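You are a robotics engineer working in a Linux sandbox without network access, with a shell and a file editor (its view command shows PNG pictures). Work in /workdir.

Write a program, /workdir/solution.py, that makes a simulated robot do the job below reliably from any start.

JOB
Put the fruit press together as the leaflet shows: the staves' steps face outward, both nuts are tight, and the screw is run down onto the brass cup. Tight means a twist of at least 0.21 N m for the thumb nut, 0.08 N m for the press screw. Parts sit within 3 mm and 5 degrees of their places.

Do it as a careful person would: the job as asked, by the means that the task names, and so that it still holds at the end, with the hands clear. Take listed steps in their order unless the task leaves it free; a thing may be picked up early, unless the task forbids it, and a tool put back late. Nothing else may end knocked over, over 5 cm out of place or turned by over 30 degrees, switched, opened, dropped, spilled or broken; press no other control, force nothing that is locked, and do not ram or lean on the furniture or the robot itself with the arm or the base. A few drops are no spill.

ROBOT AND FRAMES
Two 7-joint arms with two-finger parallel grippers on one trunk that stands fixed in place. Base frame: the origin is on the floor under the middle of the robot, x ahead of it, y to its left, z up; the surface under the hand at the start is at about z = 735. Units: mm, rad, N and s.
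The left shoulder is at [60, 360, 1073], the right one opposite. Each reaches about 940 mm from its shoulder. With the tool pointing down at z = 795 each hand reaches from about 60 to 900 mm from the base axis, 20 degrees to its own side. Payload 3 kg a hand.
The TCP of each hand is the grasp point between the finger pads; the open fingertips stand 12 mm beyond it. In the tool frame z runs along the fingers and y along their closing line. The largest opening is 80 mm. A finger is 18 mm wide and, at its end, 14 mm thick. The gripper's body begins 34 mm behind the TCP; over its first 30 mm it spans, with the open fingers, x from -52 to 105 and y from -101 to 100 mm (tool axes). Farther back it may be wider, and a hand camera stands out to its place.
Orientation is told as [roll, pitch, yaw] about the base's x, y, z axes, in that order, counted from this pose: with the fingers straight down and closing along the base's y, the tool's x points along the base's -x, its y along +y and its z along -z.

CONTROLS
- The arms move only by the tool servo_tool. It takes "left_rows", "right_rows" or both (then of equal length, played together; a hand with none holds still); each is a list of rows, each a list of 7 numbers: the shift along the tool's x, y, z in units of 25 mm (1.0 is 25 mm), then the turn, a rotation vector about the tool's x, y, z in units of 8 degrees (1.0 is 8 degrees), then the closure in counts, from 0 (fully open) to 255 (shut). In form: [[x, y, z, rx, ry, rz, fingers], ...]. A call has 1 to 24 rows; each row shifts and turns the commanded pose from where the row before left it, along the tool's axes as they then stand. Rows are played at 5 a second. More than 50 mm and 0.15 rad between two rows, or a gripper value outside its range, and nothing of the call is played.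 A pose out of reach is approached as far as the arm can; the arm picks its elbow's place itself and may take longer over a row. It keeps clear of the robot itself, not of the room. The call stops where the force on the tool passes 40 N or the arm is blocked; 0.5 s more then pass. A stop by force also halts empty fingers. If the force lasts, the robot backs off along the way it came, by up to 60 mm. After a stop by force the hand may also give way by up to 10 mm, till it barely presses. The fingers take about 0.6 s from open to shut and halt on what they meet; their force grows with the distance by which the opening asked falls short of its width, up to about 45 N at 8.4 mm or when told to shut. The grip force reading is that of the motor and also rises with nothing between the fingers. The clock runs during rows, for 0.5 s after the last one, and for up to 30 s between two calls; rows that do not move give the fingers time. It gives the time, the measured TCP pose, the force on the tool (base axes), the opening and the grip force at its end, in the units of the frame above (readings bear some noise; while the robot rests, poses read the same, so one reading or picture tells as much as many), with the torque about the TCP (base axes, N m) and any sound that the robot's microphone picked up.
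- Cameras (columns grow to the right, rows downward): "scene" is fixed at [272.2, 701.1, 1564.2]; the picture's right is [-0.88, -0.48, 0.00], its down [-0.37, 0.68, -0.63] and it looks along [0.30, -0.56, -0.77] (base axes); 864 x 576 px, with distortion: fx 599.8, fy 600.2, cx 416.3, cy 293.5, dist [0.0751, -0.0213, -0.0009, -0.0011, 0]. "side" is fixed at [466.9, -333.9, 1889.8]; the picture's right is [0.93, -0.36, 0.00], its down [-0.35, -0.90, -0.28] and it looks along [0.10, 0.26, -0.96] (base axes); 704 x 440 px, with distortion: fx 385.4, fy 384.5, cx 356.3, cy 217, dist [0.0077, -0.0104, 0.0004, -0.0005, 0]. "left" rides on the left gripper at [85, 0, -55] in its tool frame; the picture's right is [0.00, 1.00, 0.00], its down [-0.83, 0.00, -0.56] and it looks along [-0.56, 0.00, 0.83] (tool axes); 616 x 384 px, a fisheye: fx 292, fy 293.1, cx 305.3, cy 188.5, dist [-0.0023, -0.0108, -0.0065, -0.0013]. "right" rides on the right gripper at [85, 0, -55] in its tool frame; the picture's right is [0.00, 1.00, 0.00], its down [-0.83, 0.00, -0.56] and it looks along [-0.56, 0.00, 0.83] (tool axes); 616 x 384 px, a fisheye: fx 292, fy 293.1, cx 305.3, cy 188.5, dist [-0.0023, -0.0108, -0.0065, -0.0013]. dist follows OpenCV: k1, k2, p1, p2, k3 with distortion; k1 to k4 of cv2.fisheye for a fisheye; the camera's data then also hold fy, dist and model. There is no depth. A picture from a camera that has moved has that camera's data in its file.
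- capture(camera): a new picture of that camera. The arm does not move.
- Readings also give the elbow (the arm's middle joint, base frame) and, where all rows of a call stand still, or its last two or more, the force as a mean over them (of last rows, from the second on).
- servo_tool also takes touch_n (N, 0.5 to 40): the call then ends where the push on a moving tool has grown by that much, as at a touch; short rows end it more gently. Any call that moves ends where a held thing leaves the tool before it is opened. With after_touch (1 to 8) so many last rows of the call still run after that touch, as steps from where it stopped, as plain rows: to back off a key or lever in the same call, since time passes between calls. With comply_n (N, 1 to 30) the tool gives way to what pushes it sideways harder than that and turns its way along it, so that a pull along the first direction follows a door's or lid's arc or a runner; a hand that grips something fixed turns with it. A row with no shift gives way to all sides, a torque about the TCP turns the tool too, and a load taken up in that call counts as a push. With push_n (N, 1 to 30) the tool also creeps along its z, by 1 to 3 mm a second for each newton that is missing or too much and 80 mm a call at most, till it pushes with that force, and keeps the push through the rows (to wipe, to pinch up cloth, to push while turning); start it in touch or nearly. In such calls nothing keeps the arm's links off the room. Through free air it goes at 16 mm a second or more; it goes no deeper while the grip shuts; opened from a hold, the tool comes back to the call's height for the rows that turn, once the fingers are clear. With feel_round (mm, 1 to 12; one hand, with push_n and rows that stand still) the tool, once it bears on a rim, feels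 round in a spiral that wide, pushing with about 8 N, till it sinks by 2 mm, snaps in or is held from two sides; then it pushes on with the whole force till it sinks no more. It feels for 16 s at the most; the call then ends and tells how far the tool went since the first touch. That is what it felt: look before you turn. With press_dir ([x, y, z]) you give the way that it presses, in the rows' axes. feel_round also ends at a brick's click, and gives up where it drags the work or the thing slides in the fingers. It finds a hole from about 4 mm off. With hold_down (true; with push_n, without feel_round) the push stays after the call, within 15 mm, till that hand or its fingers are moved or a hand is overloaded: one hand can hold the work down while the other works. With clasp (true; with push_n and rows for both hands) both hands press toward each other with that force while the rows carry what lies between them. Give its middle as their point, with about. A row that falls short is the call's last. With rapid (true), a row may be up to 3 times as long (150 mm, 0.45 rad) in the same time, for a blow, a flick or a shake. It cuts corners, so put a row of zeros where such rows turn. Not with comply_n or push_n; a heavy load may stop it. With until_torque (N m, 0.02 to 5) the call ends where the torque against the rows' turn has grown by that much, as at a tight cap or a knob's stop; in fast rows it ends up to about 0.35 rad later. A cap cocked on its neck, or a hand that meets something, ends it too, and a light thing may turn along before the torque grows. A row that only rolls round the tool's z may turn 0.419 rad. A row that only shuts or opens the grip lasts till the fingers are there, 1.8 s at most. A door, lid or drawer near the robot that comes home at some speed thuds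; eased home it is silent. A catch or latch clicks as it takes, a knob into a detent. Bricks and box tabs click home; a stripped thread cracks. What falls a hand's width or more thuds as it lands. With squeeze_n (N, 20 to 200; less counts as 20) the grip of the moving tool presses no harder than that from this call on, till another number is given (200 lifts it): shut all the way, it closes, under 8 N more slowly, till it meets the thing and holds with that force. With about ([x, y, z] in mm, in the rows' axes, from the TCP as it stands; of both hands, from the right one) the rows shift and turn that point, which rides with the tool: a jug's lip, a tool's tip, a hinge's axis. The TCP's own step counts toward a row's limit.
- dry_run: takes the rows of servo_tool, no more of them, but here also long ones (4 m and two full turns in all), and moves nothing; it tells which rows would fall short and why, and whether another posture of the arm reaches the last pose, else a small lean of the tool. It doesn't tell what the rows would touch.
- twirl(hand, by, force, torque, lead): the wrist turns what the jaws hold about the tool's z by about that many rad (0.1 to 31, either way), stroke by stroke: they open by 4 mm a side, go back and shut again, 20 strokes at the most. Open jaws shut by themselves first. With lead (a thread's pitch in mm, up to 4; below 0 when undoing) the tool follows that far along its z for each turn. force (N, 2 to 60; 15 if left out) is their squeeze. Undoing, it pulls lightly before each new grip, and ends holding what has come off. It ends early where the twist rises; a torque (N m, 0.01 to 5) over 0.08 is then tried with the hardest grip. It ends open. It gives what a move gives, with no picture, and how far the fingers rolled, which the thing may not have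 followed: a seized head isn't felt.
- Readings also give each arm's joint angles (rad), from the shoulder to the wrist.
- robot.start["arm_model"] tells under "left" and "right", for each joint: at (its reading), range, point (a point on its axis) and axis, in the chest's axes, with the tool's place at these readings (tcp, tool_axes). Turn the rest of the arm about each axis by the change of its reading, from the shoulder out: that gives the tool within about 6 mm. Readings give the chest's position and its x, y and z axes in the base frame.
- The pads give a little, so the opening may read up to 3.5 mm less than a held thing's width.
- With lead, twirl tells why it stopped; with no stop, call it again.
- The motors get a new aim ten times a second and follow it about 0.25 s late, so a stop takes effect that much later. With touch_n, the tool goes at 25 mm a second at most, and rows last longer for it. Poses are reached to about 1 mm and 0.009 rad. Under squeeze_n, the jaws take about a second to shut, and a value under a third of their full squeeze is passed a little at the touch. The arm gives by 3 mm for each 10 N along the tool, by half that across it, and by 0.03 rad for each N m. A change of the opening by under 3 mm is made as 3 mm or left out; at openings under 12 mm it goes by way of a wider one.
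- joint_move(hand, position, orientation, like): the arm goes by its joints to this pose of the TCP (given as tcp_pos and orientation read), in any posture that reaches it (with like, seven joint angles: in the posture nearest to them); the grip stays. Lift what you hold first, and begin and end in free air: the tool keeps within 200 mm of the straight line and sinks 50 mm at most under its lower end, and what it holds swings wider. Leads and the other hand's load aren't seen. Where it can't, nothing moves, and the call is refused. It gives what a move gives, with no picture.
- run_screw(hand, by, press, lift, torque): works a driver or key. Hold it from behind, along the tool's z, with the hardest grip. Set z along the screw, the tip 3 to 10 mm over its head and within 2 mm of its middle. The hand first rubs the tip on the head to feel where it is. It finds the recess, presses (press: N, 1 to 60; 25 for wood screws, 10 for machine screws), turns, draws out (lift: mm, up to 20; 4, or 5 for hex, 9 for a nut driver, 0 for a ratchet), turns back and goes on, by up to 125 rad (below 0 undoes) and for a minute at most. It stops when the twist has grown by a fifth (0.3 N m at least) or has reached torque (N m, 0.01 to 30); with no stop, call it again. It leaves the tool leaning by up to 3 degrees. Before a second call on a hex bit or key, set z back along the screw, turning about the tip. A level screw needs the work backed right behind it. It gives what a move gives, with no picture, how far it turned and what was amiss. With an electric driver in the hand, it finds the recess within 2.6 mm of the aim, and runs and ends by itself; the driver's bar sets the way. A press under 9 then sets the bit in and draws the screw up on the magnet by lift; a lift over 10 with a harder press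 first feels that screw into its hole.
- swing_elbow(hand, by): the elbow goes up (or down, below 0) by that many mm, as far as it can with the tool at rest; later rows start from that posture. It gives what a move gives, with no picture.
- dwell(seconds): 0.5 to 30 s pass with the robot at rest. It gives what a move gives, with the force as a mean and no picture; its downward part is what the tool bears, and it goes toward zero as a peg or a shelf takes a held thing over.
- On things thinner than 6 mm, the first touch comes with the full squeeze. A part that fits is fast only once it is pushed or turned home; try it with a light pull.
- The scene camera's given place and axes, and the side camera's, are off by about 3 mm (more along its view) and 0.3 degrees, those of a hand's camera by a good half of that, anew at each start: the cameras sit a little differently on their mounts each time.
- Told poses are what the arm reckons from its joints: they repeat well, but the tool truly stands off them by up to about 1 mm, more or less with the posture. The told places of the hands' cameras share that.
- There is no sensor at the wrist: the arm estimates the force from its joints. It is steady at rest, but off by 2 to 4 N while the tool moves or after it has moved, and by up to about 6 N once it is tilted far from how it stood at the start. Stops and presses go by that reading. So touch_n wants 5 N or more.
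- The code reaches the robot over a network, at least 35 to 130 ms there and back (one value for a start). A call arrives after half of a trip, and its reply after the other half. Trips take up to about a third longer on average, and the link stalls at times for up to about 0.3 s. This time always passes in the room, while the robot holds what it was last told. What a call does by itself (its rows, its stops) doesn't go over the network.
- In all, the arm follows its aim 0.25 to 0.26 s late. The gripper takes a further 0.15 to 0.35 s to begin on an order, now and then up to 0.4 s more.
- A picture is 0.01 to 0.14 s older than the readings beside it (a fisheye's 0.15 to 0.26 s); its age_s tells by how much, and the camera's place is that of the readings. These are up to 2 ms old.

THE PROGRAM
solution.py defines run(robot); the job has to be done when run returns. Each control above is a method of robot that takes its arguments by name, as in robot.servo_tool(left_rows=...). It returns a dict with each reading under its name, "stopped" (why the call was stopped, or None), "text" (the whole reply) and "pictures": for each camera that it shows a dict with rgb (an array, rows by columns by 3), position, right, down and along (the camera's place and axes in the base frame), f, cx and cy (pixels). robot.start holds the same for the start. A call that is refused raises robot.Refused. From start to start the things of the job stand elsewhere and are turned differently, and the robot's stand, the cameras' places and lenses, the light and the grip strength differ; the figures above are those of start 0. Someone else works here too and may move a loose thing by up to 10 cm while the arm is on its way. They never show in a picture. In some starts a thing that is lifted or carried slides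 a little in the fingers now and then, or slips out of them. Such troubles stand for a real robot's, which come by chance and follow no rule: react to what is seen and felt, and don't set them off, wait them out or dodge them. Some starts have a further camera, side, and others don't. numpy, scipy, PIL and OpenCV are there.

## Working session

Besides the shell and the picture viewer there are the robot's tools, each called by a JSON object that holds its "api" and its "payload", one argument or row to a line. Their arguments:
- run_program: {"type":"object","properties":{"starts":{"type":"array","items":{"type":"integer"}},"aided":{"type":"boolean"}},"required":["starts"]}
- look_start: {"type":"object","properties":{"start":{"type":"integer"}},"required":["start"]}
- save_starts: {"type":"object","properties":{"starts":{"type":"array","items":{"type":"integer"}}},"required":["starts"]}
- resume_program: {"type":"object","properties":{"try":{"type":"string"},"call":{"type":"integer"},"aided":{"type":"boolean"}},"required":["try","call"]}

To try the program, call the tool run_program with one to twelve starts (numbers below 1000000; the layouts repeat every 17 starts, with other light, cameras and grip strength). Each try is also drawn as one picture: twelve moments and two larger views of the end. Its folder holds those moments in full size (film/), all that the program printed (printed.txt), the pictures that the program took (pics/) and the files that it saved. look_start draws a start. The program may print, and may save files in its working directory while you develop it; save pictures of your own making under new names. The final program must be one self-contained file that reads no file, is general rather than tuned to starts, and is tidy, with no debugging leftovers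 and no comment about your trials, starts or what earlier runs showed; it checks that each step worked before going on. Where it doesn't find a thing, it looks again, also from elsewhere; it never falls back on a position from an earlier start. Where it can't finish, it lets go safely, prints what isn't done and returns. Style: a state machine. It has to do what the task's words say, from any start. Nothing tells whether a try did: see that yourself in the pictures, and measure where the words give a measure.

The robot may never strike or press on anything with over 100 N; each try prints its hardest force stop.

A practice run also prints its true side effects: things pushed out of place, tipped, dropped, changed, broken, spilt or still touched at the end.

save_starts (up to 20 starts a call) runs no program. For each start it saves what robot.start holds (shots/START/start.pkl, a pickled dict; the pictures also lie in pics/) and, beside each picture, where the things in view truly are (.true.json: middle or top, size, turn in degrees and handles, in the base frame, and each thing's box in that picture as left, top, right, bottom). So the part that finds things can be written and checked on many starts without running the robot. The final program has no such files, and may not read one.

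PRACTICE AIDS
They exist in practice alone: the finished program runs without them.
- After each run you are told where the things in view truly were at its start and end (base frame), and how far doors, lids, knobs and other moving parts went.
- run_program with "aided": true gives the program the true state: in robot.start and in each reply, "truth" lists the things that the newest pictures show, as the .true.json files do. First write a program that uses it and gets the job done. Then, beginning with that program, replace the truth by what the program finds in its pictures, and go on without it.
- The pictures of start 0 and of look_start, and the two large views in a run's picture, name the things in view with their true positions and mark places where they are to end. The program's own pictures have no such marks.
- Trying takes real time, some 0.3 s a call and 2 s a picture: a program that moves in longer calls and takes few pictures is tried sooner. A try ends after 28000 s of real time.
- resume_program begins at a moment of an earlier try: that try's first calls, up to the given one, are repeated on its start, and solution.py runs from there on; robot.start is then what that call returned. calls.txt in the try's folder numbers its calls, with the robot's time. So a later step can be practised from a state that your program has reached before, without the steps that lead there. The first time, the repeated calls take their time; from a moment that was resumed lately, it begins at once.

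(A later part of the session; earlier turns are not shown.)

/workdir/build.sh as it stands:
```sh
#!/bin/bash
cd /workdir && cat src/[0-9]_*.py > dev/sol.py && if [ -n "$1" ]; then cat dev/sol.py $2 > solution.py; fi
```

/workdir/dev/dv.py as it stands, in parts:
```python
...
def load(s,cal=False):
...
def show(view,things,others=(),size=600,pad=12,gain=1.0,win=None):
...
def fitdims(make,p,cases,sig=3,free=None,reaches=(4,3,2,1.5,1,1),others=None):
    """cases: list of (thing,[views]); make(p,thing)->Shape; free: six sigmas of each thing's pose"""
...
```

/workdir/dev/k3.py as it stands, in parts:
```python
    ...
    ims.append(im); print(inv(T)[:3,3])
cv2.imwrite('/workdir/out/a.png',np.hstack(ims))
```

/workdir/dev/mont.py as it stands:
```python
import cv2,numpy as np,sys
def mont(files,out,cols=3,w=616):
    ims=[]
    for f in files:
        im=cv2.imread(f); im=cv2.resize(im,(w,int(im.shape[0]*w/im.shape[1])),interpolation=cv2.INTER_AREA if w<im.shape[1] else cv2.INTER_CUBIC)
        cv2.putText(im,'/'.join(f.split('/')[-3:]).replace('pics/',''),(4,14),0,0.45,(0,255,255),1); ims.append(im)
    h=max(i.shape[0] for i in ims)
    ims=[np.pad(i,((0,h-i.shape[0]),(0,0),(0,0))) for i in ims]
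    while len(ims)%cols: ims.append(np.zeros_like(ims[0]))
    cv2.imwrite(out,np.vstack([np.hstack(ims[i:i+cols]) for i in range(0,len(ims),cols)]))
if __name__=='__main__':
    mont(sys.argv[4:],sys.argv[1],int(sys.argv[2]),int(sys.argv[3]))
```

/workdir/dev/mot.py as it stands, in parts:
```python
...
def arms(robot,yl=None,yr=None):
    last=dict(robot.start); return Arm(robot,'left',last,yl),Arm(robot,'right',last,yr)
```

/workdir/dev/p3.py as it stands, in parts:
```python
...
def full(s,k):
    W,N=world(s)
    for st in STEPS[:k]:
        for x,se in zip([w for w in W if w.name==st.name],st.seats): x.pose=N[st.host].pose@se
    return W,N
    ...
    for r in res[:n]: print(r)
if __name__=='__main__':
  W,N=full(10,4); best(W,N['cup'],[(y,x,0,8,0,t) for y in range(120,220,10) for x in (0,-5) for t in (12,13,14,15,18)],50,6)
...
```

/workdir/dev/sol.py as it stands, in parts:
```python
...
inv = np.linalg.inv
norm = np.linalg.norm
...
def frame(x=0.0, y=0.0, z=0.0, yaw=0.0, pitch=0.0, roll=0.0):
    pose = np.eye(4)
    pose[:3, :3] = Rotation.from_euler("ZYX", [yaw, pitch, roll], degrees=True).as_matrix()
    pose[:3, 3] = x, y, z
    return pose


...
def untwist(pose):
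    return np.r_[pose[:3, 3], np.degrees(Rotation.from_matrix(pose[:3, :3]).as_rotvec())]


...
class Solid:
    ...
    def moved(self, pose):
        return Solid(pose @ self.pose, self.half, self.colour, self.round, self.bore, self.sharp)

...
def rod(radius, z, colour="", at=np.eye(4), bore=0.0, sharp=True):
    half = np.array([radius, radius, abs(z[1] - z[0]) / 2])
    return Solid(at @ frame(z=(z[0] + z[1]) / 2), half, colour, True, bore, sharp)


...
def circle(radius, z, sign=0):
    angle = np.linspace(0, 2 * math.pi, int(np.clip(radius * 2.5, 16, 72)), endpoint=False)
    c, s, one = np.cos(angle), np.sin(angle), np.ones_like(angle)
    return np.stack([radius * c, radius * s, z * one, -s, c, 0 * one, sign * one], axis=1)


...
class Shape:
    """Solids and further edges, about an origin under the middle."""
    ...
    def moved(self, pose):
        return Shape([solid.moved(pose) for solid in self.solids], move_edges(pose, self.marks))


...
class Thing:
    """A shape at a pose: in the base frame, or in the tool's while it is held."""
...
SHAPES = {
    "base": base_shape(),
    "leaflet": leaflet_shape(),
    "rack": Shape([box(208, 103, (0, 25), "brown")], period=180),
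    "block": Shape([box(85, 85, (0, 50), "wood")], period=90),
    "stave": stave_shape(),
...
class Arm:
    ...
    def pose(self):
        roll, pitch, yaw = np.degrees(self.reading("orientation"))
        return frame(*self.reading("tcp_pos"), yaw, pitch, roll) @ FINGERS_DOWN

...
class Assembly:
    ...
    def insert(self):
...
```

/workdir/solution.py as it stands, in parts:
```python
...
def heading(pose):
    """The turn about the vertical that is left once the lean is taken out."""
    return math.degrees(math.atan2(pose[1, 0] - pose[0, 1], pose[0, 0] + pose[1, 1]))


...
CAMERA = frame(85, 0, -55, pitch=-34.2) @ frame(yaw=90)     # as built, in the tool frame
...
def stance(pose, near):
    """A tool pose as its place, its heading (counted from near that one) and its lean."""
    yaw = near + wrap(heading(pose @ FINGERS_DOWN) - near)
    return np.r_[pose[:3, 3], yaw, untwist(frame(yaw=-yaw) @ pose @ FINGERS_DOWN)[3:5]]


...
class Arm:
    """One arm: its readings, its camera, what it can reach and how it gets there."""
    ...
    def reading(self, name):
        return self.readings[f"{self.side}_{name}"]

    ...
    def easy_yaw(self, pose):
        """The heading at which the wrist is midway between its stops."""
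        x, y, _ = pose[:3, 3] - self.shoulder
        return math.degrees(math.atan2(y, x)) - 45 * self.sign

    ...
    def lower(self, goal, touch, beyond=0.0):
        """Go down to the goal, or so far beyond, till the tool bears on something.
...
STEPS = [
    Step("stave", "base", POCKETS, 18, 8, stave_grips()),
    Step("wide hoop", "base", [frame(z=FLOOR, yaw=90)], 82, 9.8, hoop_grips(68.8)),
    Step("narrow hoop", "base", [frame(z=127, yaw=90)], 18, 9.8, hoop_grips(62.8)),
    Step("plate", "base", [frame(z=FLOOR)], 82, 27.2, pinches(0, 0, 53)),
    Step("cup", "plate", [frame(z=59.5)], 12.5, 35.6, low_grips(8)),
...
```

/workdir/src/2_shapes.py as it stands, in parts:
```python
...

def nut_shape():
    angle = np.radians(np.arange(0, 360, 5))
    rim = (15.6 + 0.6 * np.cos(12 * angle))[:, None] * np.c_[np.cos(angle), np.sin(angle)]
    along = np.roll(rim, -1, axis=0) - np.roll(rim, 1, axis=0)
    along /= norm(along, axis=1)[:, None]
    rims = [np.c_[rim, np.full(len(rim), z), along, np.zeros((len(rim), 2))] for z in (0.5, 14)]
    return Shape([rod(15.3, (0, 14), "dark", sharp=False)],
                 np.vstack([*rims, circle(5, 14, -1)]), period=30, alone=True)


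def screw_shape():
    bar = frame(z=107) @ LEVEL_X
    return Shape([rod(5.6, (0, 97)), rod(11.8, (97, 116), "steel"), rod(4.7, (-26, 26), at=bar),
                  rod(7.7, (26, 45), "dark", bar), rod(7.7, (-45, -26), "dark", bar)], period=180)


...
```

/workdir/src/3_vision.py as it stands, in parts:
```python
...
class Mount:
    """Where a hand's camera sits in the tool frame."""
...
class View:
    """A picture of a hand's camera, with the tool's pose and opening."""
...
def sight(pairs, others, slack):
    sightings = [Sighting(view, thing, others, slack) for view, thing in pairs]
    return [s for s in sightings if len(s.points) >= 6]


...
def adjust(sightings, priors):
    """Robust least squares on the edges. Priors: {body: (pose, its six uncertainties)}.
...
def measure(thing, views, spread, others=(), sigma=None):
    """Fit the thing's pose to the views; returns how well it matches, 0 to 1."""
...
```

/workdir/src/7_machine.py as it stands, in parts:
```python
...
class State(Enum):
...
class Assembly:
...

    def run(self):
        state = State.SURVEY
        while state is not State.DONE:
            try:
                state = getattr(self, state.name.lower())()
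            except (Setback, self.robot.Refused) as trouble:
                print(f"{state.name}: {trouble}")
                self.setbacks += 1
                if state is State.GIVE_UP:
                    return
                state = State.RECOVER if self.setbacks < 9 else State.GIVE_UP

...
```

```bash
cd /workdir && awk '/===== wide hoop/{f=1} f' runs/018_start19/log.txt | cut -c1-200 | head -48
```

```text
===== wide hoop left grip [82.9  0.  16.4  0.   0.  20. ] 0 seat [ 0.  0. 63.  0.  0. 90.]
REACH cpu 55
  #160 t346 r 24 [ 468.2 -455.2 1082.8   54.5    0.1    2.2] F [1.4, -0.4, -0.6] Tz -0.14 w 24.2 
  #161 t348 r 9 [ 398.4 -559.9 1129.2   -0.2    0.     0.1] F [0.8, -0.2, -0.4] Tz -0.1 w 24.2 
  #162 t351 l 13 [589.  278.8 796.3 -39.2  -0.1  20.1] F [1.4, -1.2, -0.4] Tz 0.05 w 24.2 
  #163 look
    wide hoop m0.60 [0.54 0.46 0.   0.   0.   0.05] -> [526.  331.  735.  -39.3]
GRASP cpu 55
  #164 t354 l 11{'touch_n': 8} [589.8 278.1 751.6 -39.6  -0.1  20. ] F [3.0, -1.2, 1.1] Tz 0.05 w 24.2 
  #165 look
    wide hoop m0.49 [ 0.13 -0.24  0.    0.    0.    0.04] -> [525.9 330.7 735.  -39.3]
  #166 t356 l 1 [589.8 278.2 751.5 -39.6  -0.1  20.1] F [3.0, -1.4, 1.2] Tz 0.03 w 9.7 
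CARRY cpu 55
  #167 t357 l 4 [589.9 278.9 775.5 -39.6  -0.1  19.8] F [3.4, -2.2, -1.8] Tz 0.09 w 9.7 
  #168 t362 l 24 [680.6  15.5 914.1  79.9   0.   19.7] F [0.8, -1.4, -1.6] Tz 0.12 w 9.7 
ALIGN cpu 55
  #169 look
    wide hoop(held) m0.57 [-0.66  0.04  0.14 -0.15  0.77 -0.13] -> [-0.66  0.04  0.14 -0.15  0.77 -0.13]
    base m0.76 [ 0.87 -0.14  1.26  0.    0.    0.11] -> [667.  -65.4 735.5  -9.9]
INSERT cpu 55
  #170 t364 l 5{'touch_n': 10} [681.3  16.5 901.   80.4  -0.   19.5] F [0.6, -1.9, -2.0] Tz 0.13 w 9.7 
  #171 t367 l 24{'touch_n': 6} [681.4  17.6 874.5  79.3  -0.5  19.6] F [1.5, 0.3, -0.7] Tz 0.17 w 9.7 
  #172 t369 l 8{'touch_n': 6} [681.2  19.2 854.4  79.3  -0.4  19.8] F [1.9, -1.3, -0.5] Tz 0.14 w 9.7 
  #173 t382 l 2{'push_n': 8, 'feel_round': 3} [680.8  19.9 845.6  79.3  -0.4  19.8] F [0.8, -2.5, -1.8] Tz 0.17 w 9.7 
  !!! the wide hoop did not go in
RECOVER cpu 55
CARRY cpu 55
  #174 t383 l 4 [680.4  18.5 868.9  79.3  -0.5  19.6] F [1.5, -1.1, -0.8] Tz 0.05 w 9.7 
  #175 t385 l 6 [682.1  16.5 917.9  80.1  -0.1  19.3] F [0.9, -2.3, -1.8] Tz 0.12 w 9.7 
ALIGN cpu 55
  #176 look
    wide hoop(held) m0.61 [-0.15  0.04  0.13  0.03  0.04 -0.06] -> [-0.8   0.08  0.27 -0.12  0.81 -0.19]
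    base m0.76 [ 0.27 -0.02  0.25  0.    0.   -0.07] -> [667.2 -65.4 735.7  -9.9]
INSERT cpu 56
  #177 t388 l 6{'touch_n': 10} [681.4  15.3 900.9  79.6  -0.   19. ] F [3.3, -1.5, -1.5] Tz -0.02 w 9.7 
  #178 t391 l 24{'touch_n': 6} [680.8  17.3 886.4  79.6  -0.4  19.6] F [2.7, -2.6, -1.2] Tz 0.16 w 9.7 
  #179 t394 l 8{'touch_n': 6} [681.2  18.1 866.   79.5  -0.3  19.9] F [2.4, -0.9, -1.0] Tz 0.08 w 9.7 
  #180 t406 l 2{'push_n': 8, 'feel_round': 3} [681.6  19.  857.8  79.5  -0.3  19.9] F [0.7, -2.6, -1.5] Tz 0.14 w 9.7 
  !!! the wide hoop did not go in
RECOVER cpu 56
CARRY cpu 56
  #181 t408 l 4 [681.1  17.8 881.1  79.5  -0.3  19.9] F [0.5, -1.4, -1.5] Tz 0.13 w 9.7 
  #182 t410 l 5 [681.1  16.6 918.1  80.1  -0.4  19.1] F [1.4, -1.3, -1.2] Tz 0.04 w 9.7 
ALIGN cpu 56
  #183 look
    wide hoop(held) m0.60 [-0.02  0.04  0.04 -0.   -0.05 -0.04] -> [-0.82  0.12  0.32 -0.12  0.76 -0.23]
    base m0.77 [-0.22  0.28  0.22  0.    0.    0.05] -> [667.1 -65.1 735.9  -9.9]
INSERT cpu 56
```

```bash
cd /workdir && sed -n 168,176p runs/018_start19/calls.txt | cut -c1-600; ls runs/018_start19/ runs/018_start19/pics | head -40; ls runs/018_start19/pics | tail -12
```

```text
168 362.5 s servo_tool
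169 362.6 s capture
170 364.3 s servo_tool
171 367.1 s servo_tool
172 369.4 s servo_tool
173 382.0 s servo_tool
174 383.4 s servo_tool
175 385.2 s servo_tool
176 385.3 s capture
runs/018_start19/:
calls.txt
events.pkl
film
film.png
log.txt
pics
printed.txt
solution.py

runs/018_start19/pics:
000_left.json
000_left.png
000_right.json
000_right.png
000_scene.json
000_scene.png
000_side.json
000_side.png
002_left.json
002_left.png
003_right.json
003_right.png
005_left.json
005_left.png
006_right.json
006_right.png
009_left.json
009_left.png
010_right.json
010_right.png
012_left.json
012_left.png
013_right.json
013_right.png
017_right.json
017_right.png
020_right.json
020_right.png
024_left.json
223_left.json
223_left.png
231_left.json
231_left.png
235_left.json
235_left.png
239_left.json
239_left.png
243_left.json
243_left.png
247_left.json
247_left.png
```

View /workdir/runs/018_start19/film.png

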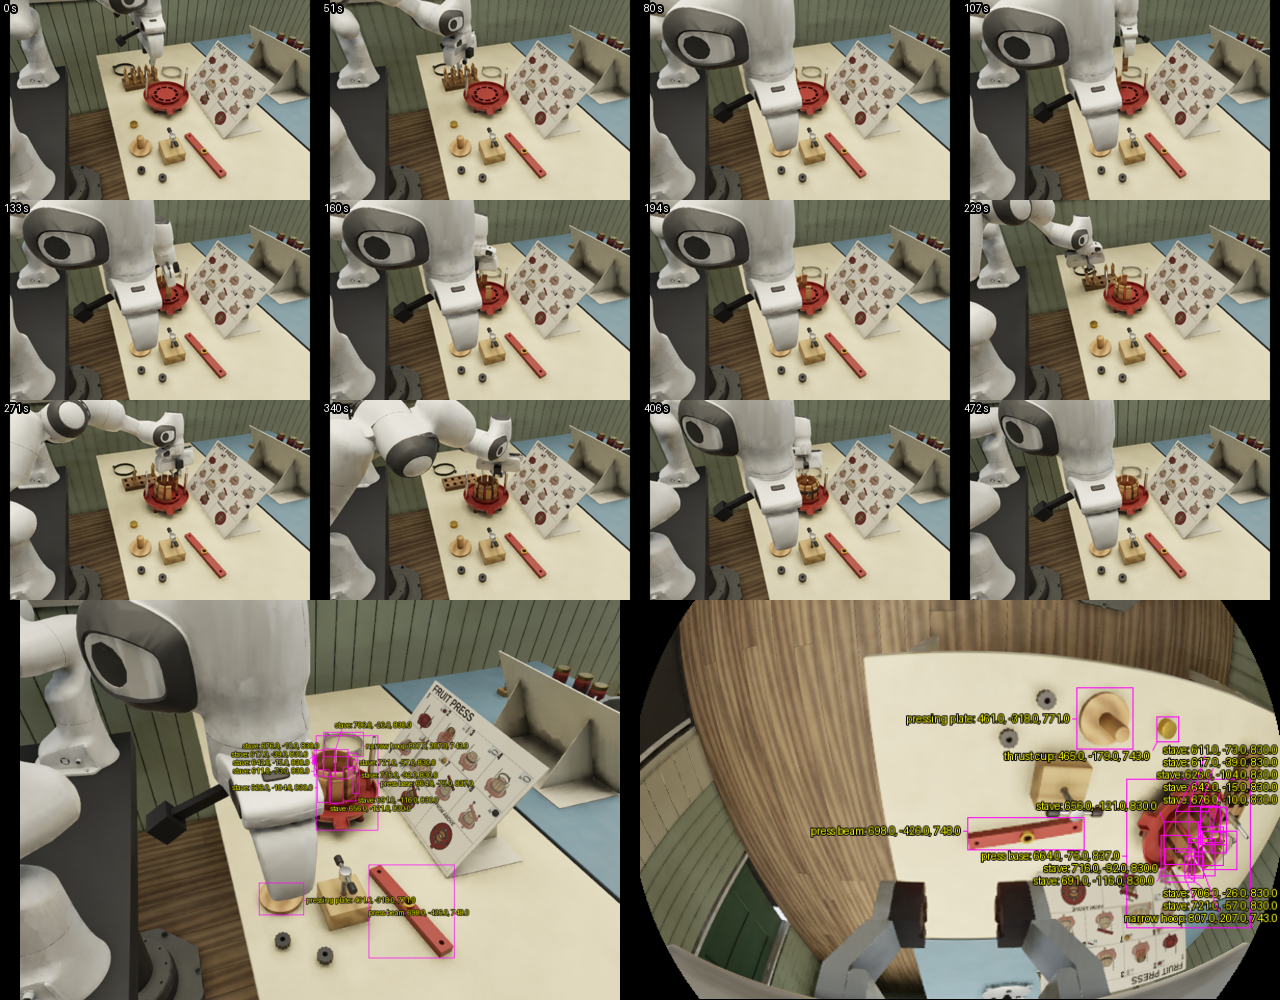

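```bash
cd /workdir && grep -c stopped runs/018_start19/log.txt; grep -n "touch_n': 6" runs/018_start19/log.txt | cut -c1-170 | head -30; python3 dev/mont.py out/a.png 2 616 runs/018_start19/pics/{219,223}_left.png 2>&1 | tail -1; ls runs/018_start19/pics | grep png | tail -14
```

```text
10
71:  #32 t89 l 11{'touch_n': 6} [ 643.2  -18.1  876.4 -154.1   -0.3   -0.1] F [2.1, 0.2, 0.3] Tz 0.11 w 7.1 ['stopped in row 11 (left hand): the force on the tool changed
99:  #45 t115 l 11{'touch_n': 6} [ 676.6  -14.2  876.1 -190.7   -0.8   -0.5] F [2.1, -0.2, -0.3] Tz 0.12 w 7.1 ['stopped in row 11 (left hand): the force on the tool chan
127:  #58 t138 l 11{'touch_n': 6} [ 655.8 -118.2  876.6   -9.8   -0.1  -10.5] F [1.3, -0.7, 0.9] Tz 0.19 w 7.1 ['stopped in row 11 (left hand): the force on the tool chan
155:  #71 t163 l 11{'touch_n': 6} [ 622.   -36.5  877.  -118.3   -0.1  -10.2] F [2.7, -1.7, 0.5] Tz 0.08 w 7.1 ['stopped in row 11 (left hand): the force on the tool chan
183:  #84 t186 l 12{'touch_n': 6} [615.1 -77.5 876.7 -82.6  -0.7   9.8] F [-0.9, -1.2, 0.0] Tz 0.0 w 7.1 ['stopped in row 12 (left hand): the force on the tool changed by
212:  #98 t217 r 11{'touch_n': 6} [ 629.1 -103.5  874.9  134.4    0.2   -0.3] F [-1.0, -1.9, 0.2] Tz 0.0 w 7.1 ['stopped in row 10 (right hand): the force on the tool cha
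241:  #112 t244 r 11{'touch_n': 6} [704.3 -27.8 876.  -45.5   0.6  -0.3] F [2.0, 1.7, 0.3] Tz -0.05 w 7.1 ['stopped in row 11 (right hand): the force on the tool changed 
270:  #126 t274 r 11{'touch_n': 6} [718.6 -52.3 876.7 -82.1   0.6  -9.7] F [-0.4, -0.8, 0.6] Tz -0.07 w 7.1 ['stopped in row 11 (right hand): the force on the tool change
300:  #141 t305 l 11{'touch_n': 6} [ 687.  -115.6  877.7   25.3   -0.3  -20.6] F [0.9, -1.0, 0.6] Tz 0.22 w 7.1 ['stopped in row 11 (left hand): the force on the tool cha
330:  #156 t338 r 11{'touch_n': 6} [709.7 -95.8 877.6 242.6   0.9  10.4] F [0.9, -1.0, 3.2] Tz 0.12 w 7.1 ['stopped in row 10 (right hand): the force on the tool changed 
358:  #171 t367 l 24{'touch_n': 6} [681.4  17.6 874.5  79.3  -0.5  19.6] F [1.5, 0.3, -0.7] Tz 0.17 w 9.7 
359:  #172 t369 l 8{'touch_n': 6} [681.2  19.2 854.4  79.3  -0.4  19.8] F [1.9, -1.3, -0.5] Tz 0.14 w 9.7 
372:  #178 t391 l 24{'touch_n': 6} [680.8  17.3 886.4  79.6  -0.4  19.6] F [2.7, -2.6, -1.2] Tz 0.16 w 9.7 
373:  #179 t394 l 8{'touch_n': 6} [681.2  18.1 866.   79.5  -0.3  19.9] F [2.4, -0.9, -1.0] Tz 0.08 w 9.7 
386:  #185 t415 l 24{'touch_n': 6} [681.1  18.6 893.6  79.6  -0.3  19.4] F [1.7, -1.7, -0.7] Tz 0.0 w 9.7 
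387:  #186 t417 l 8{'touch_n': 6} [681.   19.5 873.4  79.6  -0.2  20.2] F [2.5, -1.9, 0.1] Tz 0.05 w 9.7 
400:  #192 t436 l 24{'touch_n': 6} [680.7  17.7 902.   79.6  -0.2  18.5] F [0.6, -2.2, -1.3] Tz 0.16 w 9.7 
401:  #193 t438 l 9{'touch_n': 6} [680.3  18.3 879.   79.2  -0.   19. ] F [1.0, -1.9, -0.6] Tz 0.04 w 9.7 
AttributeError: 'NoneType' object has no attribute 'shape'
176_right.png
182_right.png
188_right.png
192_left.png
194_left.png
199_left.png
207_left.png
215_left.png
223_left.png
231_left.png
235_left.png
239_left.png
243_left.png
247_left.png
```

```bash
cd /workdir && cat dev/dv.py | head -120; cat runs/018_start0/pics/$(ls runs/018_start0/pics | grep json | tail -1) | head -c 600; ls runs/018_start0/pics | grep png | tail -16
```

```text
from sol import *
import sol, pickle, glob, json, time
from view import tile
np.set_printoptions(precision=2,suppress=True,linewidth=200)
def tool(tcp,ori):
    T=np.eye(4); T[:3,:3]=Rotation.from_euler('xyz',ori).as_matrix(); T[:3,3]=tcp; return T@FINGERS_DOWN
a=np.radians(34.2); NOM=np.eye(4); NOM[:3,:3]=np.array([[0,1,0],[-np.cos(a),0,-np.sin(a)],[-np.sin(a),0,np.cos(a)]]).T; NOM[:3,3]=85,0,-55
def campose(p):
    T=np.eye(4); u,_,v=np.linalg.svd(np.array([p['right'],p['down'],p['along']]).T); T[:3,:3]=u@v; T[:3,3]=p['position']; return T
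def load(s,cal=False):
    D=pickle.load(open(glob.glob(f'/workdir/runs/01[34]_start{s}/data.pkl')[0],'rb'))
    M={h:Mount(NOM.copy()) for h in('left','right')}
    if cal:
        c=pickle.load(open('/workdir/dev/cal.pkl','rb'))[s]
        for h in M: M[h].pose=c[h]
    V=[]
    for v in D['views']:
        w=View(v['pic'],tool(v['tcp'],v['ori']),M[v['h']],v['w']); w.h=v['h']; w.tag=v['tag']; w.w=v['w']; V.append(w)
    tr=D['truth']; tr=tr['things'] if isinstance(tr,dict) else tr
    return V,M,truth(tr)
def truth(tr):
    out=[]
    for t in tr:
        x,y,z=t['centre']; yaw=t['yaw']; n=t['name']
        if n=='press base': out.append(Thing('base',SHAPES['base'],frame(x,y,735,yaw)@frame(y=10.5)))
        elif n=='stave': out.append(Thing(n,SHAPES[n],frame(x,y,z-50,yaw-90)))
        elif 'hoop' in n: out.append(Thing(n,SHAPES[n],frame(x,y,z-8,yaw)))
        elif n=='pressing plate': out.append(Thing('plate',SHAPES['plate'],frame(x,y,z-36)))
        elif n=='thrust cup': out.append(Thing('cup',SHAPES['cup'],frame(x,y,z-8)))
        elif n=='press beam': out.append(Thing('beam',SHAPES['beam'],frame(x,y,z-13,yaw)))
    return out
def picview(path,mount,w=80):
    d=json.load(open(path.replace('.png','.json'))); d['rgb']=cv2.imread(path)[:,:,::-1].copy()
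    return View(d,campose(d)@inv(NOM),mount,w)
def show(view,things,others=(),size=600,pad=12,gain=1.0,win=None):
    S=[Sighting(view,t,others,1) for t in things]; P=np.vstack([s.pixels for s in S])
    if len(P)==0: return np.zeros((size,size,3),np.uint8)
    c=(P.min(0)+P.max(0))/2; r=np.ptp(P,axis=0).max()/2+pad
    if win is not None: c,r=np.array(win[:2]),win[2]
    k=size/(2*r); M=np.array([[k,0,-(c[0]-r)*k],[0,k,-(c[1]-r)*k]])
    im=cv2.warpAffine(np.clip(255*(view.image[:,:,::-1]/255)**(1/gain),0,255).astype(np.uint8),M,(size,size),flags=cv2.INTER_CUBIC)
    for s in S:
        if len(s.points)==0: continue
        f,st=s.matches(1.0)
        for p,e,w in zip(s.pixels,f,st):
            q=(M[:,:2]@p+M[:,2])*16
            cv2.circle(im,(int(q[0]),int(q[1])),22,(0,255,0) if w>0.3 and abs(e)<0.7 else (255,0,255) if w>0.3 else (255,128,0),-1,cv2.LINE_AA,4)
    return im
def xyz(t): return np.r_[t.pose[:3,3],heading(t.pose)]
def rawedges(shape,eye): return np.vstack([shape.marks]+[s.edges(eye) for s in shape.solids if s.sharp])[:,:3]
def fitdims(make,p,cases,sig=3,free=None,reaches=(4,3,2,1.5,1,1),others=None):
    """cases: list of (thing,[views]); make(p,thing)->Shape; free: six sigmas of each thing's pose"""
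    p=np.array(p,float)*1.0007+0.003; p0=p.copy(); n=len(p); ax=np.zeros(6,bool) if free is None else np.array(free)>0; m=ax.sum()
    for reach in reaches:
        rows=[];E=[];W=[]
        for i,(t,vs) in enumerate(cases):
            t.shape=make(p,t); alt=[make(p+1e-4*d,t) for d in np.eye(n)]
            for s in sight([(v,t) for v in vs],others[i] if others else [],4):
                tc=s.view.to_camera(t); eye=inv(tc)[:3,3]; raw=rawedges(t.shape,eye)
                idx=np.argmin(((s.points[:,None]-raw[None])**2).sum(-1),1)
                J=np.zeros((len(idx),n+m*len(cases)))
                try:
                    for k in range(n): J[:,k]=((s.view.project(apply(tc,rawedges(alt[k],eye)[idx]))-s.pixels)*s.normals).sum(1)/1e-4
                except IndexError: continue
                if np.abs(J).max()>50: continue
                if m: J[:,n+m*i:n+m*i+m]=s.slopes(t,ax)
                f,w=s.matches(reach); rows.append(J);E.append(-f);W.append(w)
        J=np.vstack(rows);e=np.concatenate(E);w0=np.concatenate(W); st=np.r_[np.ones(n)/np.square(sig),np.tile(np.array(free,float)[ax]**-2,len(cases)) if m else []]
        d=np.zeros(J.shape[1])
        for _ in range(5):
            w=w0/(1+((e+J@d)/(0.4*reach))**2); H=(J.T*w)@J+np.diag(st); d=-np.linalg.solve(H,J.T@(w*e)+st*np.r_[p-p0,np.zeros(len(d)-n)])
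        p+=d[:n]
        for i,(t,vs) in enumerate(cases):
            mv=np.zeros(6); mv[ax]=d[n+m*i:n+m*i+m]; t.pose=t.pose@twist(mv)
    for t,vs in cases: t.shape=make(p,t)
    print('dims',p,'sd',np.sqrt(np.diag(np.linalg.inv(H)))[:n],'match',np.mean(w0*np.exp(-(e+J@d)**2)).round(2))
    return p
def start0():
    M={h:Mount(NOM.copy()) for h in('left','right')}
    try:
        c=pickle.load(open('/workdir/dev/cal0.pkl','rb'))
        for h in M: M[h].pose=c[h]
    except FileNotFoundError: pass
    tr=json.load(open('/workdir/shots/0/pics/000_side.true.json')); tr=tr['things'] if isinstance(tr,dict) else tr
    return M,truth(tr)
def runviews(run,M,w=80):
    out={}
    for f in sorted(glob.glob(f'/workdir/runs/{run}_start*/pics/*.png')):
        n,h=f.split('/')[-1][:-4].split('_')
        if h in M: out[n+h[0]]=picview(f,M[h],w); out[n+h[0]].h=h
    return out
{"position": [483.5, 37.0, 1104.0], "right": [0.9498, -0.313, -0.0048], "down": [-0.2837, -0.867, 0.4096], "along": [-0.1323, -0.3877, -0.9122], "f": 292.0, "cx": 305.3, "cy": 188.5, "fy": 293.1, "dist": [-0.0023, -0.0108, -0.0065, -0.0013], "model": "fisheye", "age_s": 0.23}235_right.png
237_right.png
239_right.png
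243_right.png
249_right.png
251_right.png
253_right.png
259_right.png
265_right.png
267_right.png
269_right.png
273_right.png
355_left.png
359_left.png
361_left.png
363_left.png
```

```bash
cd /workdir && cat > dev/ev.py <<'E'
from dv import *
import sys, os
class Run:
    def __init__(s,name):
        s.dir=glob.glob(f'/workdir/runs/{name}*')[0] if '_' in name else None
        if os.path.isdir(f'/workdir/runs/{name}'): s.dir=f'/workdir/runs/{name}'
        s.D=pickle.load(open(s.dir+'/events.pkl','rb')); s.events=s.D['events']
        pics=[f for f in sorted(glob.glob(s.dir+'/pics/*.png'),key=lambda f:int(f.split('/')[-1].split('_')[0])) if '/000_' not in f]
        looks=s.D.get('looks')
        if looks is None:
            caps=[int(l.split()[0]) for l in open(s.dir+'/calls.txt') if 'capture' in l]; s.pic=dict(zip(caps,pics)); s.looks={}
        else:
            s.looks={l['n']:l for l in looks}; s.pic=dict(zip([l['n'] for l in looks],pics[-len(looks):]))
    def view(s,n,e=None):
        e=s.looks.get(n) or e; f=s.pic[n]
        d=json.load(open(f.replace('.png','.json'))); d['rgb']=cv2.imread(f)[:,:,::-1].copy()
        return View(d,e['pose'],Mount(s.D['mounts'][e['side']].copy()),e['w'])
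    def case(s,e,which='after'):
        v=s.view(e['n'][0],e)
        mk=lambda name,pose,held:Thing(name,SHAPES[name].moved(inv(e['grip'])) if held else SHAPES[name],pose,held)
        t=mk(e['name'],e[which],e['held']); others=[mk(n,p,False) for n,p in e['things']]
        if e['load'] and not e['held']: others.append(mk(*e['load'],True))
        return v,t,others
    def at(s,n,name=None): return [e for e in s.events if e['n'][0]==n and name in(None,e['name'])]
if __name__=='__main__':
    R=Run(sys.argv[1]); ims=[]
    for a in sys.argv[2:]:
        n,*o=a.split(':'); o=o+['']*3
        if o[0]=='raw':
            im=cv2.imread(R.pic[int(n)]); ims.append(cv2.resize(im[:,116:500],(500,500))); continue
        e=R.at(int(n))[int(o[0] or 0)]; v,t,others=R.case(e,'before' if o[1]=='b' else 'after')
        ims.append(show(v,[t],others,size=500,gain=1.6)); cv2.putText(ims[-1],f"{n} {t.name} {e['m']:.2f}",(5,18),0,.6,(255,255,255),2)
    c=min(3,len(ims)); ims+=[ims[0]*0]*(-len(ims)%c)
    cv2.imwrite('/workdir/out/a.png',np.vstack([np.hstack(ims[i:i+c]) for i in range(0,len(ims),c)]))
E
cd dev && python3 ev.py 018_start0 232 234 238 232::b 234::b 238::b
```

```text
(no output)
```

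View /workdir/out/a.png

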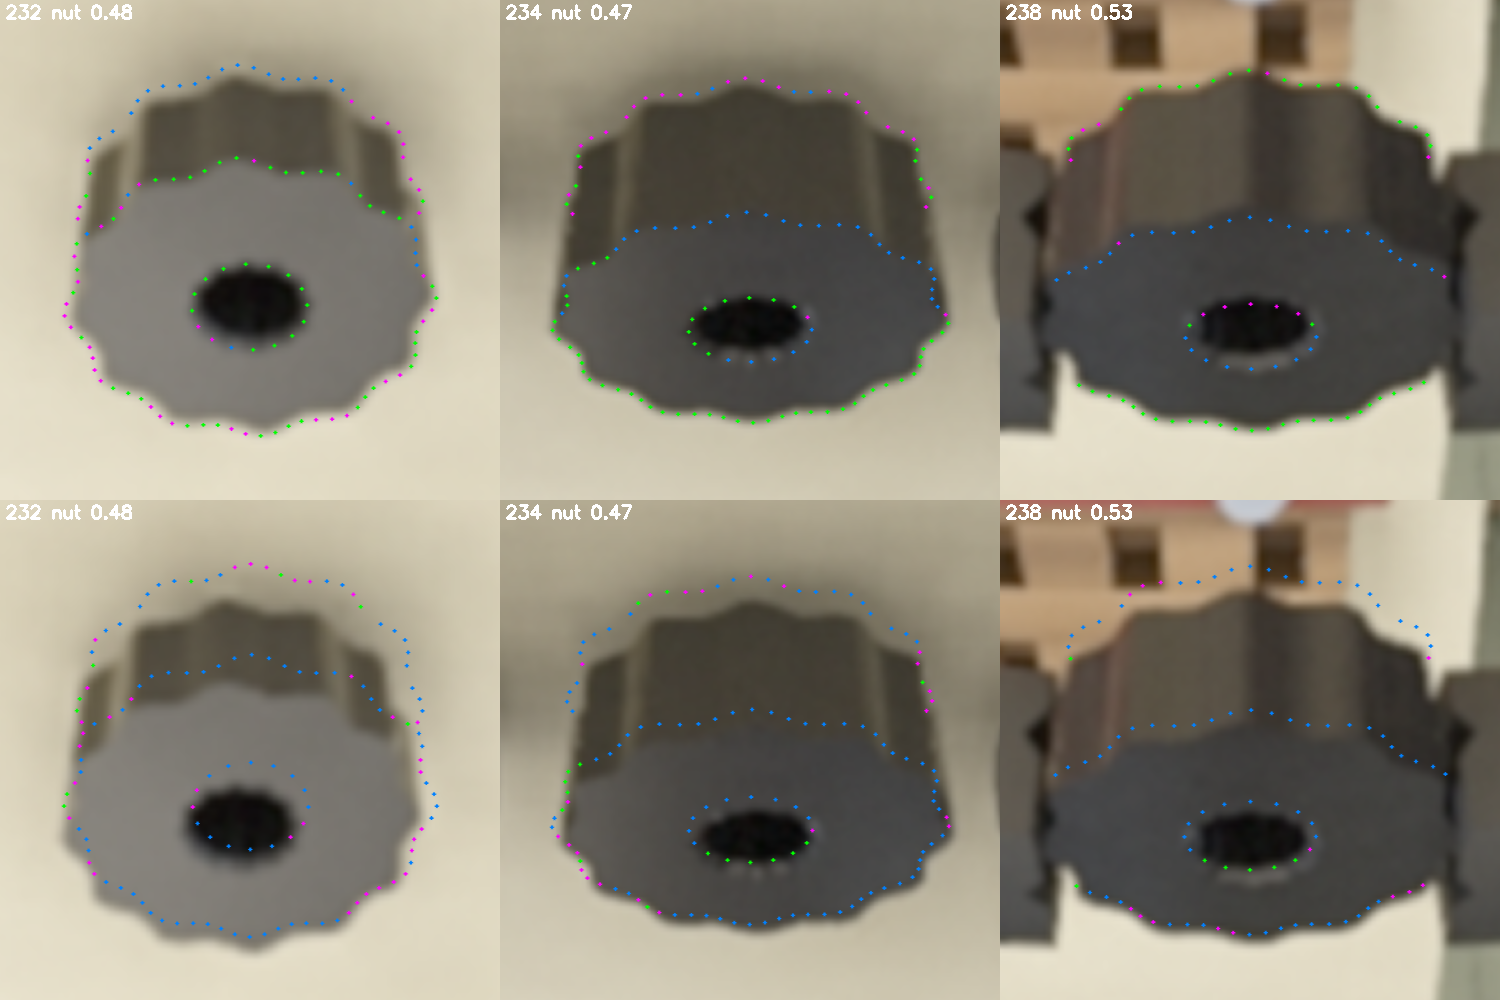

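```bash
cd /workdir/dev && python3 - <<'E'
import json,glob
for f in glob.glob('/workdir/shots/0/pics/*.true.json'):
    tr=json.load(open(f)); tr=tr['things'] if isinstance(tr,dict) else tr
    print(f[-22:],[(t['name'],t['centre'],t.get('size')) for t in tr if 'nut' in t['name'] or 'screw' in t['name']], len(tr))
E
python3 - <<'E'
import sys; sys.path.insert(0,'/workdir/dev')
from ev import *
R=Run('018_start0')
for n in (232,234,238):
    e=R.at(n)[0]; v,t,o=R.case(e)
    S=sight([(v,t)],o,3)
    for sig in ((3,3,3,0,0,3),):
        m=adjust(S,{t:(t.pose,sig)}); m=adjust(sight([(v,t)],o,3),{t:(t.pose,sig)}); print(n,m,untwist(t.pose) if t.held else xyz(t))
E
```

```text
ics/000_side.true.json [] 16
cs/000_scene.true.json [] 16
cs/000_right.true.json [] 16
ics/000_left.true.json [] 16
232 0.7536438228250396 [ 493.78 -503.37  731.97   36.13]
234 0.5772080731530601 [ 494.28 -502.26  734.04   35.77]
238 0.5669495883336443 [-3.21  0.01  0.6   0.12  0.9  -2.19]
```

```bash
cd /workdir/dev && cat > n1.py <<'E'
from ev import *
R=Run('018_start0')
def mk(p,t):
    r,a,h,hole,b=p
    angle = np.radians(np.arange(0, 360, 5))
    rim = (r + a * np.cos(12 * angle))[:, None] * np.c_[np.cos(angle), np.sin(angle)]
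    along = np.roll(rim, -1, axis=0) - np.roll(rim, 1, axis=0); along /= norm(along, axis=1)[:, None]
    rims = [np.c_[rim, np.full(len(rim), z), along, np.zeros((len(rim), 2))] for z in (b, h)]
    return Shape([rod(r-0.3, (0, h), "dark", sharp=False)], np.vstack([*rims, circle(hole, h, -1)]), period=30)
v1,t,o=R.case(R.at(232)[0]); v2,_,_=R.case(R.at(234)[0])
for start in ([15.6,.6,14,5,.5],[15,.5,13,4.5,0]):
    t.pose=frame(493.5,-503,735,36)
    p=fitdims(mk,start,[(t,[v1,v2])],sig=2,free=(5,5,0,0,0,5)); print(xyz(t))
cv2.imwrite('../out/a.png',np.hstack([show(v,[t],size=600,gain=1.6) for v in (v1,v2)]))
E
python3 n1.py
```

```text
dims [14.81  0.55 16.86  4.63  4.98] sd [0.08 0.06 0.21 0.12 0.23] match 0.74
[ 489.08 -506.07  735.     36.08]
dims [14.82  0.55 16.84  4.62  4.95] sd [0.08 0.06 0.21 0.12 0.23] match 0.74
[ 489.1  -506.05  735.     36.14]
```

```bash
cd /workdir && python3 - <<'E'
import re
s=open('src/2_shapes.py').read()
old=s[s.index('def nut_shape'):s.index('def screw_shape')]
new='''def nut_shape():
    """A head with twelve ribs on a narrow collar."""
    angle = np.radians(np.arange(0, 360, 5))
    rim = (14.8 + 0.55 * np.cos(12 * angle))[:, None] * np.c_[np.cos(angle), np.sin(angle)]
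    along = np.roll(rim, -1, axis=0) - np.roll(rim, 1, axis=0)
    along /= norm(along, axis=1)[:, None]
    rims = [np.c_[rim, np.full(len(rim), z), along, np.zeros((len(rim), 2))] for z in (5, 16.9)]
    return Shape([rod(14.5, (5, 16.9), "dark", sharp=False), rod(8, (0, 5), sharp=False)],
                 np.vstack([*rims, circle(4.6, 16.9, -1)]), period=30, alone=True)


'''
open('src/2_shapes.py','w').write(s.replace(old,new))
E
./build.sh; cd dev; python3 - <<'E'
from ev import *
R=Run('018_start0'); ims=[]
for n in (232,234,238,313):
    e=R.at(n)[0]; v,t,o=R.case(e,'before')
    m=measure(t,[v],(5,.5,3,1,3,15) if t.held else (6,6,0,0,0,15),o); print(n,m,untwist(t.pose) if t.held else xyz(t)); ims.append(show(v,[t],o,size=450,gain=1.6))
cv2.imwrite('../out/a.png',np.hstack(ims))
E
```

```text
232 0.8433301972828767 [ 489.09 -506.17  735.     36.01]
234 0.6558585837249278 [ 489.01 -506.02  735.     36.06]
238 0.6533905623459079 [ 2.82 -0.04  0.2   0.1  -0.35 -2.2 ]
313 0.533877599053409 [ 480.7  -117.56  924.08 -159.1 ]
```

```bash
cd /workdir/dev; python3 - <<'E'
from ev import *
R=Run('018_start0'); ims=[]
e=R.at(313)[0]; v,t,o=R.case(e,'before')
beam=[x for x in o if x.name=='beam'][0]; print('beam',xyz(beam)); m=measure(beam,[v],(3,3,3,0,0,2),o+[t]); print(m,xyz(beam), (beam.pose@frame(98))[:3,3], (beam.pose@frame(-98))[:3,3])
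t.pose=frame(483,-117,924,0)
m=measure(t,[v],(6,6,5,0,0,15),o); print(m,xyz(t)); m=measure(t,[v],(2,2,3,0,0,3),o); print(m,xyz(t))
ims=[show(v,[t],o,size=600,gain=1.6,pad=30),show(v,[beam,t],o,size=600,gain=1.3)]
cv2.imwrite('../out/a.png',np.hstack(ims))
E
```

```text
beam [ 581.4  -121.67  907.82   -3.28]
0.6862728983128195 [ 579.66 -122.47  907.65   -3.01] [ 677.52 -127.62  907.85] [ 481.79 -117.31  907.45]
0.6000196306693297 [ 482.   -117.24  925.65   -8.46]
0.6034950921459049 [ 482.   -117.24  925.65   -8.65]
```

View /workdir/out/a.png

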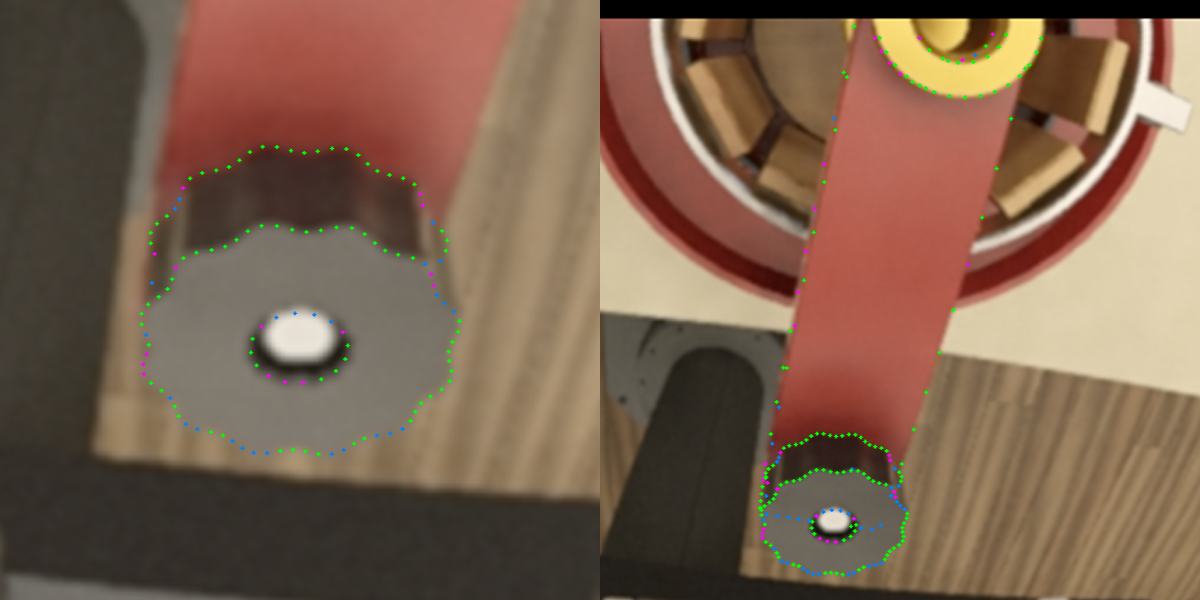

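```bash
cd /workdir && cat > dev/dbg.py <<'E'


# ---- debug tail
import pickle, io, time as _time, traceback, base64, zlib
np.set_printoptions(precision=2, suppress=True, linewidth=250)
_log = open('log.txt', 'w', buffering=1); _looks = []; _events = []; _checks = []
def L(*a): print(*a, file=_log)
_n = [0]; _RESUME = None
def _f(v, d=1): return '[' + ' '.join('%.*f' % (d, x) for x in v) + ']'
_call = Arm.call
def call(self, control, **a):
    r = _call(self, control, **a); rd = self.readings; _n[0] += 1
    rows = a.get(self.side + '_rows'); o = ' '.join('%s=%s' % (k, v) for k, v in a.items() if not k.endswith('_rows') and k not in ('hand', 'press_dir'))
    extra = [l.replace('the force on the tool changed by as much as was asked', 'TOUCH').split('; the commanded')[0][:200] for l in rd['text'].split('\n') if not l.startswith(('left_', 'right_', 'time', 'chest', 'stops so'))]
    s = stance(self.pose, self.easy_yaw(self.pose) + self.wound)
    L('  #%d t%.0f %s %s %s' % (_n[0], rd['time'], self.side[0], len(rows) if rows else control, o), _f(s), 'F' + _f(self.reading('wrist_force')), 'Tz', self.reading('ft_torque')[2], 'w', self.opening, '|'.join(extra), '' if r or 'stopped' not in '|'.join(extra) else 'NOTFLAGGED')
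    return r
Arm.call = call
_look = Arm.look
def look(self):
    v = _look(self); _n[0] += 1; v.n = _n[0]; v.side = self.side; v.w = self.opening
    _looks.append(dict(n=v.n, side=v.side, w=v.w, pose=v.pose)); return v
Arm.look = look
_locate = Assembly.locate
def locate(self, thing, views, spread, *a, **k):
    b = thing.pose; m = _locate(self, thing, views, spread, *a, **k)
    if len(views) < 5:
        L('    @%d %s%s m%.2f' % (views[-1].n, thing.name, '(held)' * thing.held, m), _f(untwist(inv(b) @ thing.pose)), '->', _f(untwist(thing.pose)) if thing.held else _f(np.r_[thing.pose[:3, 3], heading(thing.pose)]))
        ld = [a.load for a in self.arms if a.load]
        _events.append(dict(n=[v.n for v in views], side=views[0].side, w=views[0].w, pose=views[0].pose, mount=views[0].mount.pose, name=thing.name, held=thing.held, before=b, after=thing.pose, m=m,
            grip=self.plan.grip.pose if self.plan else None, load=(ld[0].name, ld[0].pose) if ld else None, things=[(t.name, t.pose) for t in self.things if t is not thing]))
    return m
Assembly.locate = locate
def _shared(robot):
    d = {'robot': robot, **{'shape' + k: v for k, v in SHAPES.items()}, **{k: v for k, v in globals().items() if isinstance(v, type) and v.__module__ == Arm.__module__}}
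    for s in STEPS:
        d['step' + s.name] = s
        d.update({'grip%s%d' % (s.name, i): g for i, g in enumerate(s.grips)})
    return d
def _dump(A):
    ids = {id(v): k for k, v in _shared(A.robot).items()}
    class P(pickle.Pickler):
        def persistent_id(self, o):
            if isinstance(o, View): return 'view'
            return ids.get(id(o))
    rd = A.arms[0].readings; keep = {k: rd.pop(k) for k in ('pictures', 'truth') if k in rd}
    f = io.BytesIO(); P(f).dump(A.__dict__); rd.update(keep); return zlib.compress(f.getvalue())
def _wrap(name):
    f = getattr(Assembly, name)
    def g(self):
        L(name.upper(), 'after #%d cpu %.0f' % (_n[0], _time.process_time()))
        _checks.append((_n[0], name.upper(), _dump(self)))
        try: r = f(self)
        except Setback as e: L('  !!!', e); raise
        if name == 'choose' and r is State.REACH:
            p = self.plan; L('=====', p.part.name, p.arm.side, 'grip', _f(stance(p.grip.pose, 0)), p.grip.roll, 'seat', _f(untwist(p.seat), 0))
        if name == 'calibrate':
            for a in self.arms: L('  mount', _f(untwist(inv(CAMERA) @ a.mount.pose), 2))
            for t in self.things: L('  ', t.name, _f(np.r_[t.pose[:3, 3], heading(t.pose)]))
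        return r
    setattr(Assembly, name, g)
for _s in State:
    if _s is not State.DONE: _wrap(_s.name.lower())
def run(robot):
    state = State.SURVEY
    if _RESUME:
        _n[0], name, blob = _RESUME; state = State[name]; sh = _shared(robot)
        class U(pickle.Unpickler):
            def persistent_load(self, k): return sh.get(k)
        robot.start.setdefault('arm_model', {s: dict(point=[[0, 0, 0]]) for s in ('left', 'right')})
        A = Assembly(robot); A.__dict__.update(U(io.BytesIO(zlib.decompress(base64.b64decode(blob)))).load())
        A.overview = []
        for a in A.arms: a.__dict__.update({k: v for k, v in Arm(robot, a.side, {}).__dict__.items() if k not in a.__dict__})
    else: A = Assembly(robot)
    try: A.run(state)
    except Exception: traceback.print_exc(); L(traceback.format_exc())
    pickle.dump(dict(events=_events, looks=_looks, checks=_checks, things=[(t.name, t.pose) for t in A.things], mounts={a.side: a.mount.pose for a in A.arms}), open('events.pkl', 'wb'))
    print('time', A.arms[0].readings['time'], 'cpu', round(_time.process_time()))
E
cat > dev/resume.py <<'E'
import sys,pickle,base64,subprocess
run,n=sys.argv[1],int(sys.argv[2])
C=[c for c in pickle.load(open(f'/workdir/runs/{run}/events.pkl','rb'))['checks'] if c[0]<=n and (len(sys.argv)<4 or c[1]==sys.argv[3])][-1]
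subprocess.run('./build.sh 1 dev/dbg.py',shell=True,cwd='/workdir')
open('/workdir/solution.py','a').write(f"\n_RESUME=({C[0]},{C[1]!r},{base64.b64encode(C[2])!r})\n")
if len(sys.argv)>4: open('/workdir/solution.py','a').write(open(sys.argv[4]).read())
print('resume',run,'call',C[0],C[1],len(C[2]))
E
python3 - <<'E'
s=open('src/7_machine.py').read()
s=s.replace('''    def run(self):
        state = State.SURVEY
        while''','''    def run(self, state=State.SURVEY):
        while''')
s=s.replace('''                continue
            if arm.wound < -90:
''','''                continue
            arm.opening = arm.opening
            if arm.wound < -90:
''')
open('src/7_machine.py','w').write(s)
E
./build.sh 1 dev/dbg.py; python3 -c "import solution"
```

```text
(no output)
```

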